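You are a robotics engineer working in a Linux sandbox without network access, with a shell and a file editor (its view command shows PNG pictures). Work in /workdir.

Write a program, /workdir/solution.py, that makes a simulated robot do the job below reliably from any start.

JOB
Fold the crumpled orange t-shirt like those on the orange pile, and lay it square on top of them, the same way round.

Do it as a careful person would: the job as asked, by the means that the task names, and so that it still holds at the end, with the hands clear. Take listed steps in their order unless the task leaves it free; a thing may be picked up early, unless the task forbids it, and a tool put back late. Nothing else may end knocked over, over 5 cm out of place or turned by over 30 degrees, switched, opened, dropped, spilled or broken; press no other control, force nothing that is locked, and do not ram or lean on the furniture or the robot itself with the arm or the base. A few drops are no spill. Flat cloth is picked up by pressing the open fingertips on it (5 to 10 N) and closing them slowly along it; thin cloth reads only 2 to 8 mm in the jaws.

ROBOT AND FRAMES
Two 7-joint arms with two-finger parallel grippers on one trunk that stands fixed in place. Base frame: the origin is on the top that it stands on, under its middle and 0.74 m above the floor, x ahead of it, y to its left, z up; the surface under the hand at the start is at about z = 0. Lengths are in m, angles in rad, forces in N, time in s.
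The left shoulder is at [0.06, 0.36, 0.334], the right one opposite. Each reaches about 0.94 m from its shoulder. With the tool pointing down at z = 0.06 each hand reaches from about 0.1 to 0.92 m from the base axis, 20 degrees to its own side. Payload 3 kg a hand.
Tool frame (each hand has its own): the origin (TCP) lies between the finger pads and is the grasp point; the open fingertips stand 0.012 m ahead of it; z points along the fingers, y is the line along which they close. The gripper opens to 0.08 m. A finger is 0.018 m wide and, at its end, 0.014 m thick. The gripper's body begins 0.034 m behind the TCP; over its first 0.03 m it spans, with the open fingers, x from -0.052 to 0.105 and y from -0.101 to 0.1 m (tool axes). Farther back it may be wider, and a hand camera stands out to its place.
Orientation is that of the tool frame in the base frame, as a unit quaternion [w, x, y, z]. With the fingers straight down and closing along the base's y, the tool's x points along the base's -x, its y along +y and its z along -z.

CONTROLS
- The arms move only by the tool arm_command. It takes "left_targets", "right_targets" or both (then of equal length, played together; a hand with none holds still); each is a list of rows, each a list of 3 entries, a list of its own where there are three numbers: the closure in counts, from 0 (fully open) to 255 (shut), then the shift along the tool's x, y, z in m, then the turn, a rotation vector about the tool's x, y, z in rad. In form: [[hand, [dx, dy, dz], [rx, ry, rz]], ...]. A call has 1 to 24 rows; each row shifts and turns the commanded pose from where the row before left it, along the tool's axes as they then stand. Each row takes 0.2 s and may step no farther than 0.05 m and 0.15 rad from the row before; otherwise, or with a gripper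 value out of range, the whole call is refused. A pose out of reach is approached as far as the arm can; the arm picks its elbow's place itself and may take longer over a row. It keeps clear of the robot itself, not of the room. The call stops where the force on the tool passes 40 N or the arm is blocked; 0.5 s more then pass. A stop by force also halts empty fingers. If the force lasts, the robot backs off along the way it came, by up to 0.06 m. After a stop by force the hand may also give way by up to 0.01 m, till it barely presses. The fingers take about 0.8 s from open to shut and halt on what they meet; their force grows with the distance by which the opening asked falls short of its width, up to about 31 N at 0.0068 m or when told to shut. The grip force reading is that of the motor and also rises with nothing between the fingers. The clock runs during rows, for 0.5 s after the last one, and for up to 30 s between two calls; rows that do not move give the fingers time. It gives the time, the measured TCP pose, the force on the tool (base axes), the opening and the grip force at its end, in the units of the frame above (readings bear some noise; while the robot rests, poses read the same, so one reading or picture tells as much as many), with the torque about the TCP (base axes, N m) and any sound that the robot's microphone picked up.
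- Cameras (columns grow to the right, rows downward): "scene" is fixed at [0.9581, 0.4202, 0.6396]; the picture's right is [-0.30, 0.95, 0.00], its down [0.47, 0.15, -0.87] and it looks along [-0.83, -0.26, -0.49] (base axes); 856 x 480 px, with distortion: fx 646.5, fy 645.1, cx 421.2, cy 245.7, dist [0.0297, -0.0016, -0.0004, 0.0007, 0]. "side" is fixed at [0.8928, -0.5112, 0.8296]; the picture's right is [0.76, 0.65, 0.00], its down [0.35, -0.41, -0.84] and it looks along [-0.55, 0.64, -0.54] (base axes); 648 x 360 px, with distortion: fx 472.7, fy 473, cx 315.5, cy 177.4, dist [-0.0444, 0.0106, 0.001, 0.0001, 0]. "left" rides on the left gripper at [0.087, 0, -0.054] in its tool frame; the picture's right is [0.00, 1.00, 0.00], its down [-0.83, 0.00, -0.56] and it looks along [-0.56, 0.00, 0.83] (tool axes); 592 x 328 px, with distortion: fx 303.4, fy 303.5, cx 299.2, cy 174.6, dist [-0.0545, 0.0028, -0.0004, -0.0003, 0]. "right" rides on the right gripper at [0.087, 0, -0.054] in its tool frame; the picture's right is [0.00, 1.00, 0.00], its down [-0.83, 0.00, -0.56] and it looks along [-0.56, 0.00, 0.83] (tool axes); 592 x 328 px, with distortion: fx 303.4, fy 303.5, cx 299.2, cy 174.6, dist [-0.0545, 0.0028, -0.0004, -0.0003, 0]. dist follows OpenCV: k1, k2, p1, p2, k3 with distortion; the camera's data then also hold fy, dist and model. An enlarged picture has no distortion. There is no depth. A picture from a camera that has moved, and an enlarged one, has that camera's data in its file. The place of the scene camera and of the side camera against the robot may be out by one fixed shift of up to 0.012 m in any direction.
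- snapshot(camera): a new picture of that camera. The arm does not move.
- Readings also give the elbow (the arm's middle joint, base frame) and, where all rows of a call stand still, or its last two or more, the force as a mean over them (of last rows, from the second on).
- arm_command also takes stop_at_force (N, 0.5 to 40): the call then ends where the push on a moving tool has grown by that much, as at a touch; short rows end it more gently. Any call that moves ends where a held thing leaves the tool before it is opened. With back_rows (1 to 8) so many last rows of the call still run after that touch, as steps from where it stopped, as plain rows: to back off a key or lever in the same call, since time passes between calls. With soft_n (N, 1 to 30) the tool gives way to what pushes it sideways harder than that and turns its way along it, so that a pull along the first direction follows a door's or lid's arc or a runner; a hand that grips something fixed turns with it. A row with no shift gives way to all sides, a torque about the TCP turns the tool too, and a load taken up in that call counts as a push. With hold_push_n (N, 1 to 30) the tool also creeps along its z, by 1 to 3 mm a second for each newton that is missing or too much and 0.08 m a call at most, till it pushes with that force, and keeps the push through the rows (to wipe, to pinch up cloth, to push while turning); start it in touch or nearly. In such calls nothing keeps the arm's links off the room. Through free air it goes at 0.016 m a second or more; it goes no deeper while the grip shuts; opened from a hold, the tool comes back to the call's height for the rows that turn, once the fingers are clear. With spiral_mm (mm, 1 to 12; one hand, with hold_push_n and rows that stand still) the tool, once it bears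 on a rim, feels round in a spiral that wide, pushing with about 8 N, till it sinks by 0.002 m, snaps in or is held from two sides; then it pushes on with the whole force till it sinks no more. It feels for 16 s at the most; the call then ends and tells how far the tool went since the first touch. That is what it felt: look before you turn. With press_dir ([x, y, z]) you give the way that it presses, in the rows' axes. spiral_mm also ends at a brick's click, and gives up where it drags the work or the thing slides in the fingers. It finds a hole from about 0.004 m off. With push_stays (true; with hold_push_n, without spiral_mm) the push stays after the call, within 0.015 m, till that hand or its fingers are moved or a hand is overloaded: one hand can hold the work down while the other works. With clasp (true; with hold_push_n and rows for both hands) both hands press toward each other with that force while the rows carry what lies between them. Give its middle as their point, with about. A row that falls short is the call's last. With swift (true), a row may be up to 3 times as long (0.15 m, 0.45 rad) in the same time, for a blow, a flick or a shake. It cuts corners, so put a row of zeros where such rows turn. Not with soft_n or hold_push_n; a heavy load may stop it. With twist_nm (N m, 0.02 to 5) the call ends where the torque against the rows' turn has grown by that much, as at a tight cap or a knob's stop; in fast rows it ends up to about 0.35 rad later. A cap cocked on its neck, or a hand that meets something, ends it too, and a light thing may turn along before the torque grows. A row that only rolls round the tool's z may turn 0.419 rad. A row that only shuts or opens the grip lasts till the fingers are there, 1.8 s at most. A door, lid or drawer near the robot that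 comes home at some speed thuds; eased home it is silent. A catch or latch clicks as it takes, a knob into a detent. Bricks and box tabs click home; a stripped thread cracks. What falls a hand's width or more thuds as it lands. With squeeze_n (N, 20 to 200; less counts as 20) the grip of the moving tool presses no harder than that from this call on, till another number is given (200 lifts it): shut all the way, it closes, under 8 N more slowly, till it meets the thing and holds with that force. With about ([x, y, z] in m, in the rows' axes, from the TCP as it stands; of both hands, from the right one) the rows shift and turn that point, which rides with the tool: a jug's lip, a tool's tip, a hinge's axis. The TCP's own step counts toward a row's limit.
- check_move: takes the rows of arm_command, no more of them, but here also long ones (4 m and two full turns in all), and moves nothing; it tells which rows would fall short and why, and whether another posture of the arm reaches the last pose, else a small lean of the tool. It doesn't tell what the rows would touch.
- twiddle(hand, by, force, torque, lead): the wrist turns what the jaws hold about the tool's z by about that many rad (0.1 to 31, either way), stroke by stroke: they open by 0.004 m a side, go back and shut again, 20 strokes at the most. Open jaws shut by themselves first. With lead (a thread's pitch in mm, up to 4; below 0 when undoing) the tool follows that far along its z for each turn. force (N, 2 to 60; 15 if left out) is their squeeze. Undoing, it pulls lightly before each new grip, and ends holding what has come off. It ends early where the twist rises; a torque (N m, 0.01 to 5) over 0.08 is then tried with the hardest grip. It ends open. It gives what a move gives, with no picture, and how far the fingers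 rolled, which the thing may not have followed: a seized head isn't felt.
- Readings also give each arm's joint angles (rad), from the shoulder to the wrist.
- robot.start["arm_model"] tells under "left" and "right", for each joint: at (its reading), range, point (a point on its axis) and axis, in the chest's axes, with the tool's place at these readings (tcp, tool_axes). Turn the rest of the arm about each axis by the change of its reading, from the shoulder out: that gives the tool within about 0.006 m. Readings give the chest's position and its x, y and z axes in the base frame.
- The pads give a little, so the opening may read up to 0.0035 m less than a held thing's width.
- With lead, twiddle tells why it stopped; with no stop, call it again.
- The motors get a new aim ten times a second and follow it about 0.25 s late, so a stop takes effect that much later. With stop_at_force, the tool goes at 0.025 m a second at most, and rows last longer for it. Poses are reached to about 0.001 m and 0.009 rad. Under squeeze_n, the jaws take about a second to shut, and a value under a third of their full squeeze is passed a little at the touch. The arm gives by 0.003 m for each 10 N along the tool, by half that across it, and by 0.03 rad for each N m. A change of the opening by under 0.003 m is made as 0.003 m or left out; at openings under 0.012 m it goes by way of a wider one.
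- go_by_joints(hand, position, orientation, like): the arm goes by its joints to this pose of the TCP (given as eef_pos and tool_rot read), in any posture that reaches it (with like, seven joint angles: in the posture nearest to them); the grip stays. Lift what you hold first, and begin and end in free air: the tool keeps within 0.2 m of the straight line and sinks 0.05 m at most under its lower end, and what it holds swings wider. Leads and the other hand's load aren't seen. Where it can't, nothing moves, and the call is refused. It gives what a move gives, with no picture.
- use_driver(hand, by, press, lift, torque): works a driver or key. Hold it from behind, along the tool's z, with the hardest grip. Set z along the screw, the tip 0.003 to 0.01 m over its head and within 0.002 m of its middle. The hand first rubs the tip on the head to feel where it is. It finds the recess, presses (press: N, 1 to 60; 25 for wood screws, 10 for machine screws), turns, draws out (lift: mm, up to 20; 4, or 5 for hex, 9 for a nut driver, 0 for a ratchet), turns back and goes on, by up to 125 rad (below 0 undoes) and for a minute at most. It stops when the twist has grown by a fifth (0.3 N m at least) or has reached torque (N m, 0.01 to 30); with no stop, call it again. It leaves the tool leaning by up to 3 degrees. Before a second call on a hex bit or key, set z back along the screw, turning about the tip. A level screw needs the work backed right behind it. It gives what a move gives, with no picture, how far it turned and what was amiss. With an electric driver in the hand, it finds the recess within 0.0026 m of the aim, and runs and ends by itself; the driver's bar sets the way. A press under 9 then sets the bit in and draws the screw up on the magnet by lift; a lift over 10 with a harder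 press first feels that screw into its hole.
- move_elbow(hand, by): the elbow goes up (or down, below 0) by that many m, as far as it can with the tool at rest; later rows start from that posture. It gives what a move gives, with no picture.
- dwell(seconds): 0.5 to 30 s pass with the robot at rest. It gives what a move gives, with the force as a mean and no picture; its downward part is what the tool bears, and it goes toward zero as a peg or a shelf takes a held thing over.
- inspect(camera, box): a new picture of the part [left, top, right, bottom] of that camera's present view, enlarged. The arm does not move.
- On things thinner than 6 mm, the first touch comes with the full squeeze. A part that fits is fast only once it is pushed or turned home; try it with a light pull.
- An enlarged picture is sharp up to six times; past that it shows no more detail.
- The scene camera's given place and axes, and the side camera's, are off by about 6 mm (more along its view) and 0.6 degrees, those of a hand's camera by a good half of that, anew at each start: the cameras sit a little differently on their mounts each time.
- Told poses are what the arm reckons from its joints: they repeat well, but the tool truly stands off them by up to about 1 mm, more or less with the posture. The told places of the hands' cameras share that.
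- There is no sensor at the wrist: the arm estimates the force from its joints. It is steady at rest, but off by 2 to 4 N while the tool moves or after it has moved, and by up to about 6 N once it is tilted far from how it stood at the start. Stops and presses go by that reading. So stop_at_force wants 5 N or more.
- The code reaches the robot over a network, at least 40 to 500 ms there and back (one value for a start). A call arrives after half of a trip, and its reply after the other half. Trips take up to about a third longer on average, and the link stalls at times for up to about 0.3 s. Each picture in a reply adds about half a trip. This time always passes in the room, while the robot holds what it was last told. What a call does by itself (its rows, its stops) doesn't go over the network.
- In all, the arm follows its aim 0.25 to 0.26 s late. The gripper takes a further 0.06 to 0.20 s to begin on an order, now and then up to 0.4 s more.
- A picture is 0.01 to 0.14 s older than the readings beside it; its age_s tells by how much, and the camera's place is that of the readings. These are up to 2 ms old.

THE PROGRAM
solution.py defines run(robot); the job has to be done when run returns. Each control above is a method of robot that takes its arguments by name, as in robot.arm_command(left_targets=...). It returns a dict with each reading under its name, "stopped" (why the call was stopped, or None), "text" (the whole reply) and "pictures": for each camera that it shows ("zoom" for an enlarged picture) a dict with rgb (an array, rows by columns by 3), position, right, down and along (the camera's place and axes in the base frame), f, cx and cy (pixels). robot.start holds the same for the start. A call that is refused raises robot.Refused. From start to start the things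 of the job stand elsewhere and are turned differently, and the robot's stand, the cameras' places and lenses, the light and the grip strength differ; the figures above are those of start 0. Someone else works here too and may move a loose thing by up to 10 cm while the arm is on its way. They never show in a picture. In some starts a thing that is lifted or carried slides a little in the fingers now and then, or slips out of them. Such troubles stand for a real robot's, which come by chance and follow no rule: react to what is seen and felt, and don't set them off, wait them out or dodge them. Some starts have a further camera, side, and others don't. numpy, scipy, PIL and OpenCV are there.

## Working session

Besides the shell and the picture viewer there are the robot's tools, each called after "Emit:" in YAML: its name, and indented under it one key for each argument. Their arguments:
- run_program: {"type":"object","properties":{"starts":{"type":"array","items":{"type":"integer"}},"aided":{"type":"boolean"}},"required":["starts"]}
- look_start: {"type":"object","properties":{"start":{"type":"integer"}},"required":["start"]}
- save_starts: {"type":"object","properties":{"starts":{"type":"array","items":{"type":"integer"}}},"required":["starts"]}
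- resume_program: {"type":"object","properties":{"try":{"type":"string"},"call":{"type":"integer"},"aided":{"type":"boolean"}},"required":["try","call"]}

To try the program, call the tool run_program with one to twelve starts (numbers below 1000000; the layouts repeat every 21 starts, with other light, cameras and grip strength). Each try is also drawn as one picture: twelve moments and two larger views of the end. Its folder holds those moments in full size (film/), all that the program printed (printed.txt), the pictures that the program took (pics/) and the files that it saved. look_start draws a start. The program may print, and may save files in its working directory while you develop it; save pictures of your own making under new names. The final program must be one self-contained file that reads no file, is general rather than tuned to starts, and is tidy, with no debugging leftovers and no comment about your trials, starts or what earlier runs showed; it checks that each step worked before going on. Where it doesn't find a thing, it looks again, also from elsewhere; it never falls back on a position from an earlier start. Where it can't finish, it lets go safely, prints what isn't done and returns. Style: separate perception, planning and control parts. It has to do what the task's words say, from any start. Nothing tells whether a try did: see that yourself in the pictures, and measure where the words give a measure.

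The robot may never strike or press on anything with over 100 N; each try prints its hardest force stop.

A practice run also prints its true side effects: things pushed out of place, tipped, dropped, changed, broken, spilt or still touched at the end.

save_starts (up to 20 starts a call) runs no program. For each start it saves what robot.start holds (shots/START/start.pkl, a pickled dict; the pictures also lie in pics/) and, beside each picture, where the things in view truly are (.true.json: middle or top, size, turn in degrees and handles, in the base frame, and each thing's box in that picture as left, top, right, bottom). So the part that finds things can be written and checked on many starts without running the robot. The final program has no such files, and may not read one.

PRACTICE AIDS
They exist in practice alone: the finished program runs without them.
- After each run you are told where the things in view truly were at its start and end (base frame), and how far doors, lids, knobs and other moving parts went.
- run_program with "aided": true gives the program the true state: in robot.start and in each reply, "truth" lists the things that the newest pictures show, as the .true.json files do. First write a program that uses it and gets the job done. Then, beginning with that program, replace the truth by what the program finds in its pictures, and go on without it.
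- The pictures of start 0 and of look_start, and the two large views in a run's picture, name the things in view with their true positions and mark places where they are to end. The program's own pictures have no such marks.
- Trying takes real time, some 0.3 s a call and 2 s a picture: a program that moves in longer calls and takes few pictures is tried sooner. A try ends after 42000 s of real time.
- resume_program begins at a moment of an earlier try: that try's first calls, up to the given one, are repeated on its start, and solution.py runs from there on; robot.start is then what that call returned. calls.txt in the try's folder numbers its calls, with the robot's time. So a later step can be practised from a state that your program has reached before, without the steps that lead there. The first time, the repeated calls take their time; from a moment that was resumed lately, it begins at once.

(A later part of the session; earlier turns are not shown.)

```bash
cd /workdir; cat dev/cloth.py dev/study.py dev/k1.py; which gcc cc clang; python3 -c "import mujoco" 
```

```text
import numpy as np, cv2
from scipy.spatial import Delaunay
from jit import jit
@jit
def integrate(x:'V',xp:'V',v:'V',nrm:'V',w:'F',tgt:'V',n:'i',dt:'f',damp:'f',air:'f',frac:'f'):
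    g=vec(0.0,0.0,-9.81)*dt
    for i in range(n):
        xp[i]=x[i]
        if w[i]>0.0:
            m=nrm[i]; u=v[i]*damp+g; s=dot(u,m)
            x[i]+=(u-m*(s*min(air*(abs(s)+0.15),0.5)))*dt
        else: x[i]+=(tgt[i]-x[i])*frac
    return 0
@jit
def stretch(x:'V',xp:'V',w:'F',E:'I',L:'F',n:'i',alpha:'f',soft:'f',visc:'f',f:'V'):
    for e in range(n):
        a=E[e+e]; b=E[e+e+1]; wa=w[a]; wb=w[b]; d=x[b]-x[a]; l=sqrt(dot(d,d))+1e-9; c=l-L[e]
        if c<0.0: c*=soft
        d=d*(c/(l*(wa+wb+alpha)))+(d-xp[b]+xp[a])*visc
        x[a]+=d*wa; x[b]-=d*wb; f[a]+=d; f[b]-=d
    return 0
@jit
def bend(x:'V',w:'F',B:'I',K:'V',n:'i',k:'f'):
    for e in range(n):
        j=e*4; a=B[j]; b=B[j+1]; c=B[j+2]; d=B[j+3]; q=K[e]
        s=(x[a]*X(q)+x[b]*Y(q)+x[c]*Z(q)+x[d]*W(q))*k
        x[a]-=s*(X(q)*w[a]); x[b]-=s*(Y(q)*w[b]); x[c]-=s*(Z(q)*w[c]); x[d]-=s*(W(q)*w[d])
    return 0
@jit
def broad(x:'V',uv:'V',w:'F',T:'I',n:'i',nt:'i',head:'I',nxt:'I',P:'I',start:'I',cap:'i',cell:'f',r:'f',near:'f'):
    for i in range(32768): head[i]=-1
    for i in range(n):
        p=x[i]/cell; h=((toi(X(p))&31)<<10)|((toi(Y(p))&31)<<5)|(toi(Z(p))&31); nxt[i]=head[h]; head[h]=i
    m=0
    for t in range(nt):
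        start[t]=m; a=T[t*3]; b=T[t*3+1]; c=T[t*3+2]; A=x[a]; e1=x[b]-A; e2=x[c]-A
        lo=(min(min(A,x[b]),x[c])-r)/cell; hi=(max(max(A,x[b]),x[c])+r)/cell
        N=cross(e1,e2); ar=sqrt(dot(N,N))+1e-12; N=N/ar; g1=cross(e2,N)/ar; g2=cross(N,e1)/ar; cu=(uv[a]+uv[b]+uv[c])/3.0; mg=-r*45.0
        for i in range(toi(X(lo)),toi(X(hi))+1):
            for j in range(toi(Y(lo)),toi(Y(hi))+1):
                for k in range(toi(Z(lo)),toi(Z(hi))+1):
                    q=head[((i&31)<<10)|((j&31)<<5)|(k&31)]
                    while q>=0:
                        d=x[q]-A
                        if abs(dot(d,N))<r+0.002:
                            u=dot(d,g1); v=dot(d,g2)
                            if u>mg and v>mg and 1.0-u-v>mg and q!=a and q!=b and q!=c and m<cap:
                                d=uv[q]-cu
                                if dot(d,d)>near: P[m]=q; m+=1
                        q=nxt[q]
    start[nt]=m
    return m
@jit
def narrow(x:'V',xp:'V',w:'F',T:'I',nt:'i',P:'I',start:'I',th:'f',mu:'f',cap:'f'):
    for t in range(nt):
        if start[t]==start[t+1]: continue
        a=T[t*3]; b=T[t*3+1]; c=T[t*3+2]; A=x[a]; e1=x[b]-A; e2=x[c]-A
        N=cross(e1,e2); ar=1.0/(sqrt(dot(N,N))+1e-12); N=N*ar; g1=cross(e2,N)*ar; g2=cross(N,e1)*ar
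        for m in range(start[t],start[t+1]):
            q=P[m]; d=x[q]-A; u=dot(d,g1); v=dot(d,g2); s=1.0-u-v
            if min(min(u,v),s)<-0.12: continue
            h=dot(d,N)
            if abs(h)>th+th: continue
            d=x[q]-x[a]*s-x[b]*u-x[c]*v; h=dot(d,N); r=d-(xp[q]-xp[a]*s-xp[b]*u-xp[c]*v); hr=dot(r,N); sg=1.0
            if h-hr<0.0: sg=-1.0
            pen=th-h*sg
            if pen<=0.0: continue
            pen=min(pen,max(0.0,-hr*sg)+cap); r=r-N*hr
            h=sqrt(dot(r,r))+1e-12; h=min(1.0,mu*pen/h); d=(N*(pen*sg)-r*h)/(w[q]+w[a]*s*s+w[b]*u*u+w[c]*v*v+0.05)
            x[q]+=d*w[q]; x[a]-=d*(w[a]*s); x[b]-=d*(w[b]*u); x[c]-=d*(w[c]*v)
    return 0
@jit
def boxes(x:'V',xp:'V',w:'F',n:'i',B:'V',nb:'i',t:'f'):
    for b in range(nb):
        j=b*7; c=B[j]+B[j+5]*t; e0=B[j+1]; e1=B[j+2]; e2=B[j+3]; H=B[j+4]; rad=X(B[j+6]); mu=Y(B[j+6]); R2=Z(B[j+6])
        for i in range(n):
            d=x[i]-c
            if dot(d,d)>R2 or w[i]==0.0: continue
            l=vec(dot(d,e0),dot(d,e1),dot(d,e2)); o=l-max(min(l,H),-H); s=dot(o,o)
            if s>rad*rad: continue
            if s>1e-14: s=sqrt(s); o=o/s; pen=rad-s
            else:
                q=H-abs(l); pen=min(min(X(q),Y(q)),Z(q)); o=l/(abs(l)+1e-12)
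                if X(q)==pen: o=o*vec(1.0,0.0,0.0)
                elif Y(q)==pen: o=o*vec(0.0,1.0,0.0)
                else: o=o*vec(0.0,0.0,1.0)
                pen+=rad
            pen=min(pen,0.0015); N=e0*X(o)+e1*Y(o)+e2*Z(o); r=x[i]-xp[i]-B[j+5]; r=r-N*dot(r,N)
            s=sqrt(dot(r,r))+1e-12; s=min(1.0,mu*pen/s); x[i]+=N*pen-r*s
    return 0
@jit
def finish(x:'V',xp:'V',v:'V',n:'i',idt:'f'):
    for i in range(n):
        u=(x[i]-xp[i])*idt; s=sqrt(dot(u,u))+1e-9; v[i]=u*min(1.0,2.5/s)
    return 0
@jit
def normals(x:'V',T:'I',n:'i',nt:'i',N:'V'):
    for i in range(n): N[i]=0.0
    for t in range(nt):
        a=T[t*3]; b=T[t*3+1]; c=T[t*3+2]; m=cross(x[b]-x[a],x[c]-x[a]); N[a]+=m; N[b]+=m; N[c]+=m
    for i in range(n): m=N[i]; N[i]=m/(sqrt(dot(m,m))+1e-12)
    return 0
@jit
def raster(p:'V',T:'I',nt:'i',Wd:'i',Ht:'i',out:'V',ids:'I',base:'i'):
    for t in range(nt):
        A=p[T[t*3]]; B=p[T[t*3+1]]; C=p[T[t*3+2]]; lo=min(min(A,B),C); hi=max(max(A,B),C)
        if Z(lo)<=0.0: continue
        e1=B-A; e2=C-A; det=X(e1)*Y(e2)-Y(e1)*X(e2)
        if abs(det)<1e-9: continue
        for j in range(max(0,toi(Y(lo))+1),min(Ht,toi(Y(hi))+1)):
            dy=tof(j)-Y(A)
            for i in range(max(0,toi(X(lo))+1),min(Wd,toi(X(hi))+1)):
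                dx=tof(i)-X(A); u=(dx*Y(e2)-dy*X(e2))/det; v=(dy*X(e1)-dx*Y(e1))/det
                if min(min(u,v),1.0-u-v)<-1e-5: continue
                z=Z(A)+Z(e1)*u+Z(e2)*v; k=j*Wd+i
                if z>Z(out[k]): out[k]=vec(u,v,z); ids[k]=t+base
    return 0
f32=lambda a:np.ascontiguousarray(a,np.float32); i32=lambda a:np.ascontiguousarray(a,np.int32)
def v4(a): a=np.asarray(a); return f32(np.concatenate([a,np.zeros(a.shape[:-1]+(4-a.shape[-1],))],-1))
DIM=dict(hem=(0.175,0),pit=(0.175,0.275),cuff=(0.214,0.262),tip=(0.268,0.353),sh=(0.16,0.428),neck=(0.056,0.475),front=0.02,back=0.02,print_y=0.297)
def mesh(h=0.017,D=DIM,layers=2):
    pts=[];index={};tris=[];side=[];uvs=[]
    def line(a,b): a,b=np.array(a,float),np.array(b,float); k=max(1,round(np.linalg.norm(b-a)/h)); return [a+(b-a)*i/k for i in range(k)]
    m=lambda p:(-p[0],p[1])
    for s in (1,-1)[:layers]:
        nx,ny=D['neck']; dep=D['front'] if s>0 else D['back']; k=round((2*nx+1.1*dep)/h)
        segs=[(line(m(D['hem']),D['hem']),0),(line(D['hem'],D['pit']),1),(line(D['pit'],D['cuff']),1),(line(D['cuff'],D['tip']),0),(line(D['tip'],D['sh']),1),(line(D['sh'],D['neck']),1),
              ([np.array([nx*np.cos(a),ny-dep*np.sin(a)]) if s>0 else np.array([nx*(1-2*a/np.pi),ny-dep*np.sin(a)]) for a in np.arange(k)*np.pi/k],0),
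              (line(m(D['neck']),m(D['sh'])),1),(line(m(D['sh']),m(D['tip'])),1),(line(m(D['tip']),m(D['cuff'])),0),(line(m(D['cuff']),m(D['pit'])),1),(line(m(D['pit']),m(D['hem'])),1)]
        Bd=np.array([p for l,_ in segs for p in l]); seam=[bool(k or i==0) for l,k in segs for i in range(len(l))]; poly=f32(Bd*1000)
        inn=[(x+h/2*(j%2)+s*h/4,y+(s>0)*h*0.29) for j,y in enumerate(np.arange(h*0.75,0.7,h*0.866)) for x in np.arange(-0.45,0.45,h)]
        inn=np.array([p for p in inn if cv2.pointPolygonTest(poly,(p[0]*1000,p[1]*1000),True)>h*600]); P=np.vstack([Bd,inn])
        for it in range(6):
            T=np.array([t for t in Delaunay(P).simplices if cv2.pointPolygonTest(poly,tuple(map(float,P[t].mean(0)*1000)),True)>1.0])
            if it<5:
                S=np.zeros_like(P);c=np.zeros(len(P))
                for a in range(3): np.add.at(S,T[:,a],P[T].mean(1)); np.add.at(c,T[:,a],1)
                P[len(Bd):]=(S/np.maximum(c,1)[:,None])[len(Bd):]
        ids=[]
        for i,p in enumerate(P):
            sm=i<len(Bd) and seam[i]; key=tuple(np.round(p,5))+((0,) if sm else (s,))
            if key not in index: index[key]=len(pts); pts.append([p[0],p[1],0 if sm else s])
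            ids.append(index[key])
        T=np.array(ids)[T]; tris+=list(T if s>0 else T[:,::-1]); side+=[s]*len(T)
    return np.array(pts),np.array(tris),np.array(side)
class Cloth:
    def __init__(s,bendk=0.012,mu=0.5,mu_table=0.5,air=4.0,D=DIM,layers=1,h=0.014):
        s.D=D; s.layers=layers; s.h=h; s.rest,T,s.side=mesh(h,D,layers); s.T=i32(T); s.n=len(s.rest); R=s.rest[:,:2]; s.th=0.0024 if layers==2 else 0.0042
        if layers==1: s.rest[:,2]=0
        ed={}
        for ti,t in enumerate(T):
            for k in range(3): ed.setdefault(tuple(sorted((t[k],t[(k+1)%3]))),[]).append((t[(k+2)%3],s.side[ti]))
        E=np.array(list(ed)); E=E[np.random.RandomState(0).permutation(len(E))]; s.E=i32(E); s.L=f32(np.linalg.norm(R[E[:,0]]-R[E[:,1]],axis=1)); s.E2=i32(E[::-1]); s.L2=f32(s.L[::-1])
        B=[];K=[]
        for (a,b),o in ed.items():
            if len(o)==2 and o[0][1]==o[1][1]:
                q=[a,b,o[0][0],o[1][0]]; B.append(q); K.append(np.linalg.svd(np.c_[R[q],np.ones(4)].T)[2][-1])
        p=np.random.RandomState(0).permutation(len(B)); s.B=i32(np.array(B)[p]); s.K=f32(np.array(K)[p])
        s.x=v4(s.rest*[1,1,0.0015]+[0,0,0.003]); s.xp=s.x.copy(); s.v=s.x*0; s.N=s.x*0; s.f=s.x*0; s.tgt=s.x*0; s.w=np.ones(s.n,np.float32)
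        s.uv=v4(s.rest*[1,1,0.02]); s.bendk,s.mu,s.mu_table,s.air=bendk,mu,mu_table,air
        s.head=np.zeros(32768,np.int32); s.nxt=np.zeros(s.n,np.int32); s.P=np.zeros(300000,np.int32); s.start=np.zeros(len(T)+1,np.int32); s.calm=0
        s.marks={k+sg:int(np.argmin(np.linalg.norm(R-np.array(D[k])*[m,1],axis=1))) for k in('hem','tip','sh','neck','cuff','pit') for sg,m in(('+',1),('-',-1))}
    def step(s,B,sub=10,dt=0.001):
        """B: (nb,7,4) boxes: centre, axes, half size, motion per substep, (radius, mu, reach^2)"""
        normals(s.x,s.T,s.n,len(s.T),s.N); s.f[:]=0; x,xp,w=s.x,s.xp,s.w
        vm=float(np.abs(s.v).max()); s.np=broad(x,s.uv,w,s.T,s.n,len(s.T),s.head,s.nxt,s.P,s.start,len(s.P),0.022,s.th+0.0016+min(0.006,vm*0.007),(s.h*1.25)**2)
        for k in range(sub):
            integrate(x,xp,s.v,s.N,w,s.tgt,s.n,dt,1-1.5*dt,s.air*dt,1/(sub-k))
            bend(x,w,s.B,s.K,len(s.B),s.bendk)
            stretch(x,xp,w,s.E,s.L,len(s.L),0.05,0.25,0.01,s.f); stretch(x,xp,w,s.E2,s.L2,len(s.L),0.05,0.25,0.01,s.f)
            narrow(x,xp,w,s.T,len(s.T),s.P,s.start,s.th,s.mu,0.0001)
            boxes(x,xp,w,s.n,B,len(B),float(k+1)); finish(x,xp,s.v,s.n,1/dt)
        s.f*=0.11/s.n/dt/dt/sub
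def box(c,R,H,rad,mu,move=(0,0,0)):
    return v4([c,R[:,0],R[:,1],R[:,2],H,move,[rad,mu,(np.linalg.norm(H)+rad)**2]])
"""cloth-only study of lays: kinematics ignored"""
import sys,os; os.environ['OMP_NUM_THREADS']=os.environ['OPENBLAS_NUM_THREADS']='1'
sys.path.insert(0,'/workdir/dev')
import mock,numpy as np,cv2,pickle
from scipy.spatial.transform import Rotation as Rot
exec(open('/workdir/src/a_head.py').read()+open('/workdir/src/b_percept.py').read()+open('/workdir/src/c_plan.py').read())
class Free:
    def __init__(s,seed,flat,**kw):
        s.r=r=mock.Robot(seed,None,flat=flat,**kw); r.table=(-.5,1.5,-1.2,1.2); r.pile=np.array([3.,3.]); s.pose={}; s.shots=[]
        for k in SIDES: s.put(k,[.4,SIGN[k]*.4,.5,0,0,0])
        r.wait(.3)
    def put(s,k,p):
        h=s.r.H[k]; p=s.pose[k]=np.array(p,float); R=attitude(p[3],p[4:])
        for a in('p','m','ap'): h[a]=p[:3].copy()
        for a in('R','mR','aR'): h[a]=R.copy()
    def go(s,goal,speed=.35,T=None,ease=False):
        old={k:s.pose[k].copy() for k in goal}; goal={k:np.array(v,float) for k,v in goal.items()}
        T=T or max(.2,max(np.linalg.norm(goal[k][:3]-old[k][:3]) for k in goal)/speed); n=int(T*100)
        for i in range(1,n+1):
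            f=(1-np.cos(np.pi*i/n))/2 if ease else i/n
            for k in goal: p=s.pose[k]=old[k]+(goal[k]-old[k])*f; h=s.r.H[k]; h['ap']=p[:3].copy(); h['aR']=attitude(p[3],p[4:])
            s.r.tick()
    def jaws(s,w,t=.6,sides=SIDES):
        for k in sides: s.r.H[k]['cw']=w
        s.r.wait(t)
    def pinch(s,spots,opening=.05):
        for k,(p,yaw) in spots.items(): s.put(k,[*p,.06,yaw,0,0]); s.r.H[k]['w']=s.r.H[k]['cw']=opening
        s.go({k:[*p,.011,yaw,0,0] for k,(p,yaw) in spots.items()},T=.3); s.r.wait(.5); s.jaws(0,sides=spots)
    def release(s,sides=SIDES):
        s.r.wait(.6); s.jaws(.035,.4,sides); s.go({k:s.pose[k]+[0,0,.15,0,0,0] for k in sides},.25); s.r.wait(.4)
        for k in sides: s.put(k,[.4,SIGN[k]*.9,.5,0,0,0])
        s.r.wait(.3)
    def mark(s,name): return s.r.c.x[s.r.c.marks[name],:2].astype(float)
    def inward(s,p,rad=.04): x=s.r.c.x[:,:2]; return unit(x[np.linalg.norm(x-p,axis=1)<rad].mean(0)-p)
    def cam(s,p,at_,f,W=240,H=240,up=(0,0,1)):
        p=np.array(p,float); a=unit(np.array(at_)-p); r=unit(np.cross(a,up)); c=s.r.c
        caps=mock.kin.capsules; mock.kin.capsules=lambda k,q:[]
        im=s.r.render(dict(position=p,right=r,down=np.cross(a,r),along=a,f=f,cx=W/2,cy=H/2),W,H); mock.kin.capsules=caps
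        s.shots.append(np.clip(im,0,255).astype(np.uint8))
    def top(s,label='',zoom=1):
        m=(s.r.c.x[:,:2].min(0)+s.r.c.x[:,:2].max(0))/2; s.cam([*m,1.5],[*m,0],540*zoom,up=(1,0,0)); cv2.putText(s.shots[-1],label,(2,12),0,.4,(255,255,0),1)
    def front(s): m=s.r.c.x[:,:3].mean(0); s.cam(m+[1.2,.5,.4],m,480)
def grid(rows,f):
    n=max(map(len,rows)); cv2.imwrite(f,np.vstack([np.hstack(r+[r[0]*0]*(n-len(r))) for r in rows])[:,:,::-1])
def pmap(fn,args):
    import multiprocessing as mp
    with mp.Pool(2) as p: return p.starmap(fn,args,1)
def lay(F,names,depth,way,inset=.022,drag=.05,bounce=True,shots=True,mid=None):
    P={k:F.mark(n) for k,n in zip(SIDES,names)}; I={k:F.inward(P[k]) for k in P}; S={k:(P[k]+inset*I[k],heading(I[k])) for k in P}; F.pinch(S)
    c=F.r.c; d=np.linalg.norm(c.rest[F.r.H['left']['held'][0],:2].mean(0)-c.rest[F.r.H['right']['held'][0],:2].mean(0))-.003; swing=wrapped(np.pi/2-heading(S['left'][0]-S['right'][0]))
    Y={k:S[k][1]+swing+wrapped(2*(-SIGN[k]*np.pi/2-swing-S[k][1]))/2 for k in S}
    K=lambda x,z,pitch=0,toe=0,w=d:{k:[x,SIGN[k]*w/2,z,Y[k]-SIGN[k]*way*toe,-way*pitch,0] for k in SIDES}
    x0=.55-way*.25
    F.go({k:[*(S[k][0]*.75+np.array([x0,SIGN[k]*d/2])*.25),.55*depth,S[k][1]*.75+Y[k]*.25,0,0] for k in S}); F.go(K(x0,depth+.07,w=d-.04)); F.go(K(x0,depth+.07),T=1.2); F.r.wait(.7)
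    if mid: mid(F,K,x0,depth,way)
    elif bounce: F.go(K(x0,depth+.16),.7); F.go(K(x0,depth+.07),.7)
    F.go(K(x0,depth+.03),.2)
    if shots: F.front()
    e=x0+way*(depth+drag); F.go(K(e-way*.08,.07,.3)); F.go(K(e,.02,.25,.4),.15); F.release()
def flatness(F):
    c=F.r.c; X=c.x[:,:2]-c.x[:,:2].mean(0); R=c.rest[:,:2]-c.rest[:,:2].mean(0); U,_,Vt=np.linalg.svd(R.T@X); return np.linalg.norm(R@U@Vt-X,axis=1).max()
def fold(F,S,E,turns,z0=.024,path=((.25,.2),(.55,.26),(1,0)),speed=.2,opening=.05):
    F.pinch(S,opening)
    for f,h in path:
        F.go({k:[*(S[k][0]+f*(E[k]-S[k][0])),z0+h*np.linalg.norm(E[k]-S[k][0]),S[k][1]+turns[k]*f,*(-unit(E[k]-S[k][0])*.3*f)] for k in S},speed)
    F.release()
def packet(bendk,layers,shots=True):
    F=Free(1,(.55,0,-1.5708,False),bendk=bendk,layers=layers)
    for sg in (-1,1):
        g=max('+-',key=lambda g:sg*F.mark('hem'+g)[1]); S={}; E={}
        for k,n,w in zip(SIDES,('hem','tip'),(.108,.123)): p=F.mark(n+g); i=F.inward(p); S[k]=(p+.02*i,heading(i)); E[k]=np.array([S[k][0][0],2*sg*w-S[k][0][1]])
        fold(F,S,E,{'left':sg*np.pi/2,'right':0})
    if shots: F.top('strip %.3f L%d'%(bendk,layers))
    x=F.r.c.x; lo,hi=x[:,0].min(),x[:,0].max(); S={k:(np.array([lo+.02,SIGN[k]*.08]),np.pi/2) for k in SIDES}; E={k:np.array([hi-.04,S[k][0][1]]) for k in S}
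    fold(F,S,E,dict.fromkeys(SIDES,0),z0=.03)
    if shots: F.top('%s'%np.ptp(F.r.c.x[:,:3],axis=0).round(3),1.8)
    return F
from study import *
def one(bendk,layers,mu,mut):
    F=Free(1,(.47,0,-1.5708,False),bendk=bendk,layers=layers,mu=mu,mu_table=mut,h=.014 if layers==1 else .016)
    g={k:max('+-',key=lambda g:SIGN[k]*F.mark('hem'+g)[1]) for k in SIDES}
    P={k:F.mark('hem'+g[k]) for k in SIDES}; I={k:F.inward(P[k]) for k in P}; S={k:(P[k]+.022*I[k],heading(I[k])) for k in P}; F.pinch(S)
    K=lambda x,z,p=0,w=.312,toe=0:{k:[x,SIGN[k]*w/2,z,-SIGN[k]*(np.pi/2-toe),-p,0] for k in SIDES}
    F.go(K(.35,.25,w=.28)); F.go(K(.5,.54,w=.27)); F.r.wait(.8); F.go(K(.5,.54),T=.8); F.r.wait(.8); F.front(); F.go(K(.78,.49,-.6),T=1.4,ease=True); F.go(K(.325,.07),.3); F.go(K(.25,.02,toe=.4),.15); F.release()
    z=lambda:'%.0f'%(1e3*F.r.c.x[:,2].max())
    F.top('%g L%d mu %g %g z%s'%(bendk,layers,mu,mut,z()))
    for k0,sg in (('right',-1),('left',1)):
        S={};E={}; x=F.r.c.x[:,:2]
        for k,n,w in zip(SIDES,('hem','tip'),(.111,.121)):
            p=F.mark(n+g[k0])
            if n=='tip': m=x[(x[:,0]>.5)]; p=m[np.argmax(sg*m[:,1]-.3*m[:,0])].astype(float)
            i=F.inward(p); S[k]=(p+.022*i,heading(i)); E[k]=np.array([S[k][0][0],2*sg*w-S[k][0][1]])
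        fold(F,S,E,{'left':sg*np.pi/2,'right':0},path=((.25,.22),(.55,.3),(1,0)))
        F.top('z'+z())
    x=F.r.c.x; lo,hi=x[:,0].min(),x[:,0].max(); S={k:(np.array([lo+.02,SIGN[k]*.075]),np.pi/2) for k in SIDES}; E={k:np.array([hi-.05,S[k][0][1]]) for k in S}
    fold(F,S,E,dict.fromkeys(SIDES,0),z0=.03,path=((.25,.22),(.55,.3),(1,0))); F.top('z%s slide %.0f'%(z(),1e3*(F.r.c.x[:,0].max()-hi)))
    lo=F.r.c.x[:,0].min(); F.pinch({'left':(np.array([lo+.015,0]),np.pi/2)}); G=lambda x,z:{'left':[x,0,z,np.pi/2,0,0]}
    F.go(G(lo+.1,.15)); F.go(G(lo+.1,.31)); F.r.wait(1); F.go(G(lo+.1,.25)); F.go(G(lo+.25,.075),.15); F.go(G(lo+.31,.035),.1); F.release(['left']); F.top('z'+z())
    return F.shots
if __name__=='__main__':
    grid(pmap(one,[(.004,1,.5,.5),(.01,1,.5,.5),(.003,2,.5,.5),(.008,2,.5,.5),(.003,2,.7,.3),(.0015,2,.5,.5)]),'/workdir/pics/o.png')which: no gcc in (/usr/local/sbin:/usr/local/bin:/usr/sbin:/usr/bin:/sbin:/bin)
which: no cc in (/usr/local/sbin:/usr/local/bin:/usr/sbin:/usr/bin:/sbin:/bin)
which: no clang in (/usr/local/sbin:/usr/local/bin:/usr/sbin:/usr/bin:/sbin:/bin)
```

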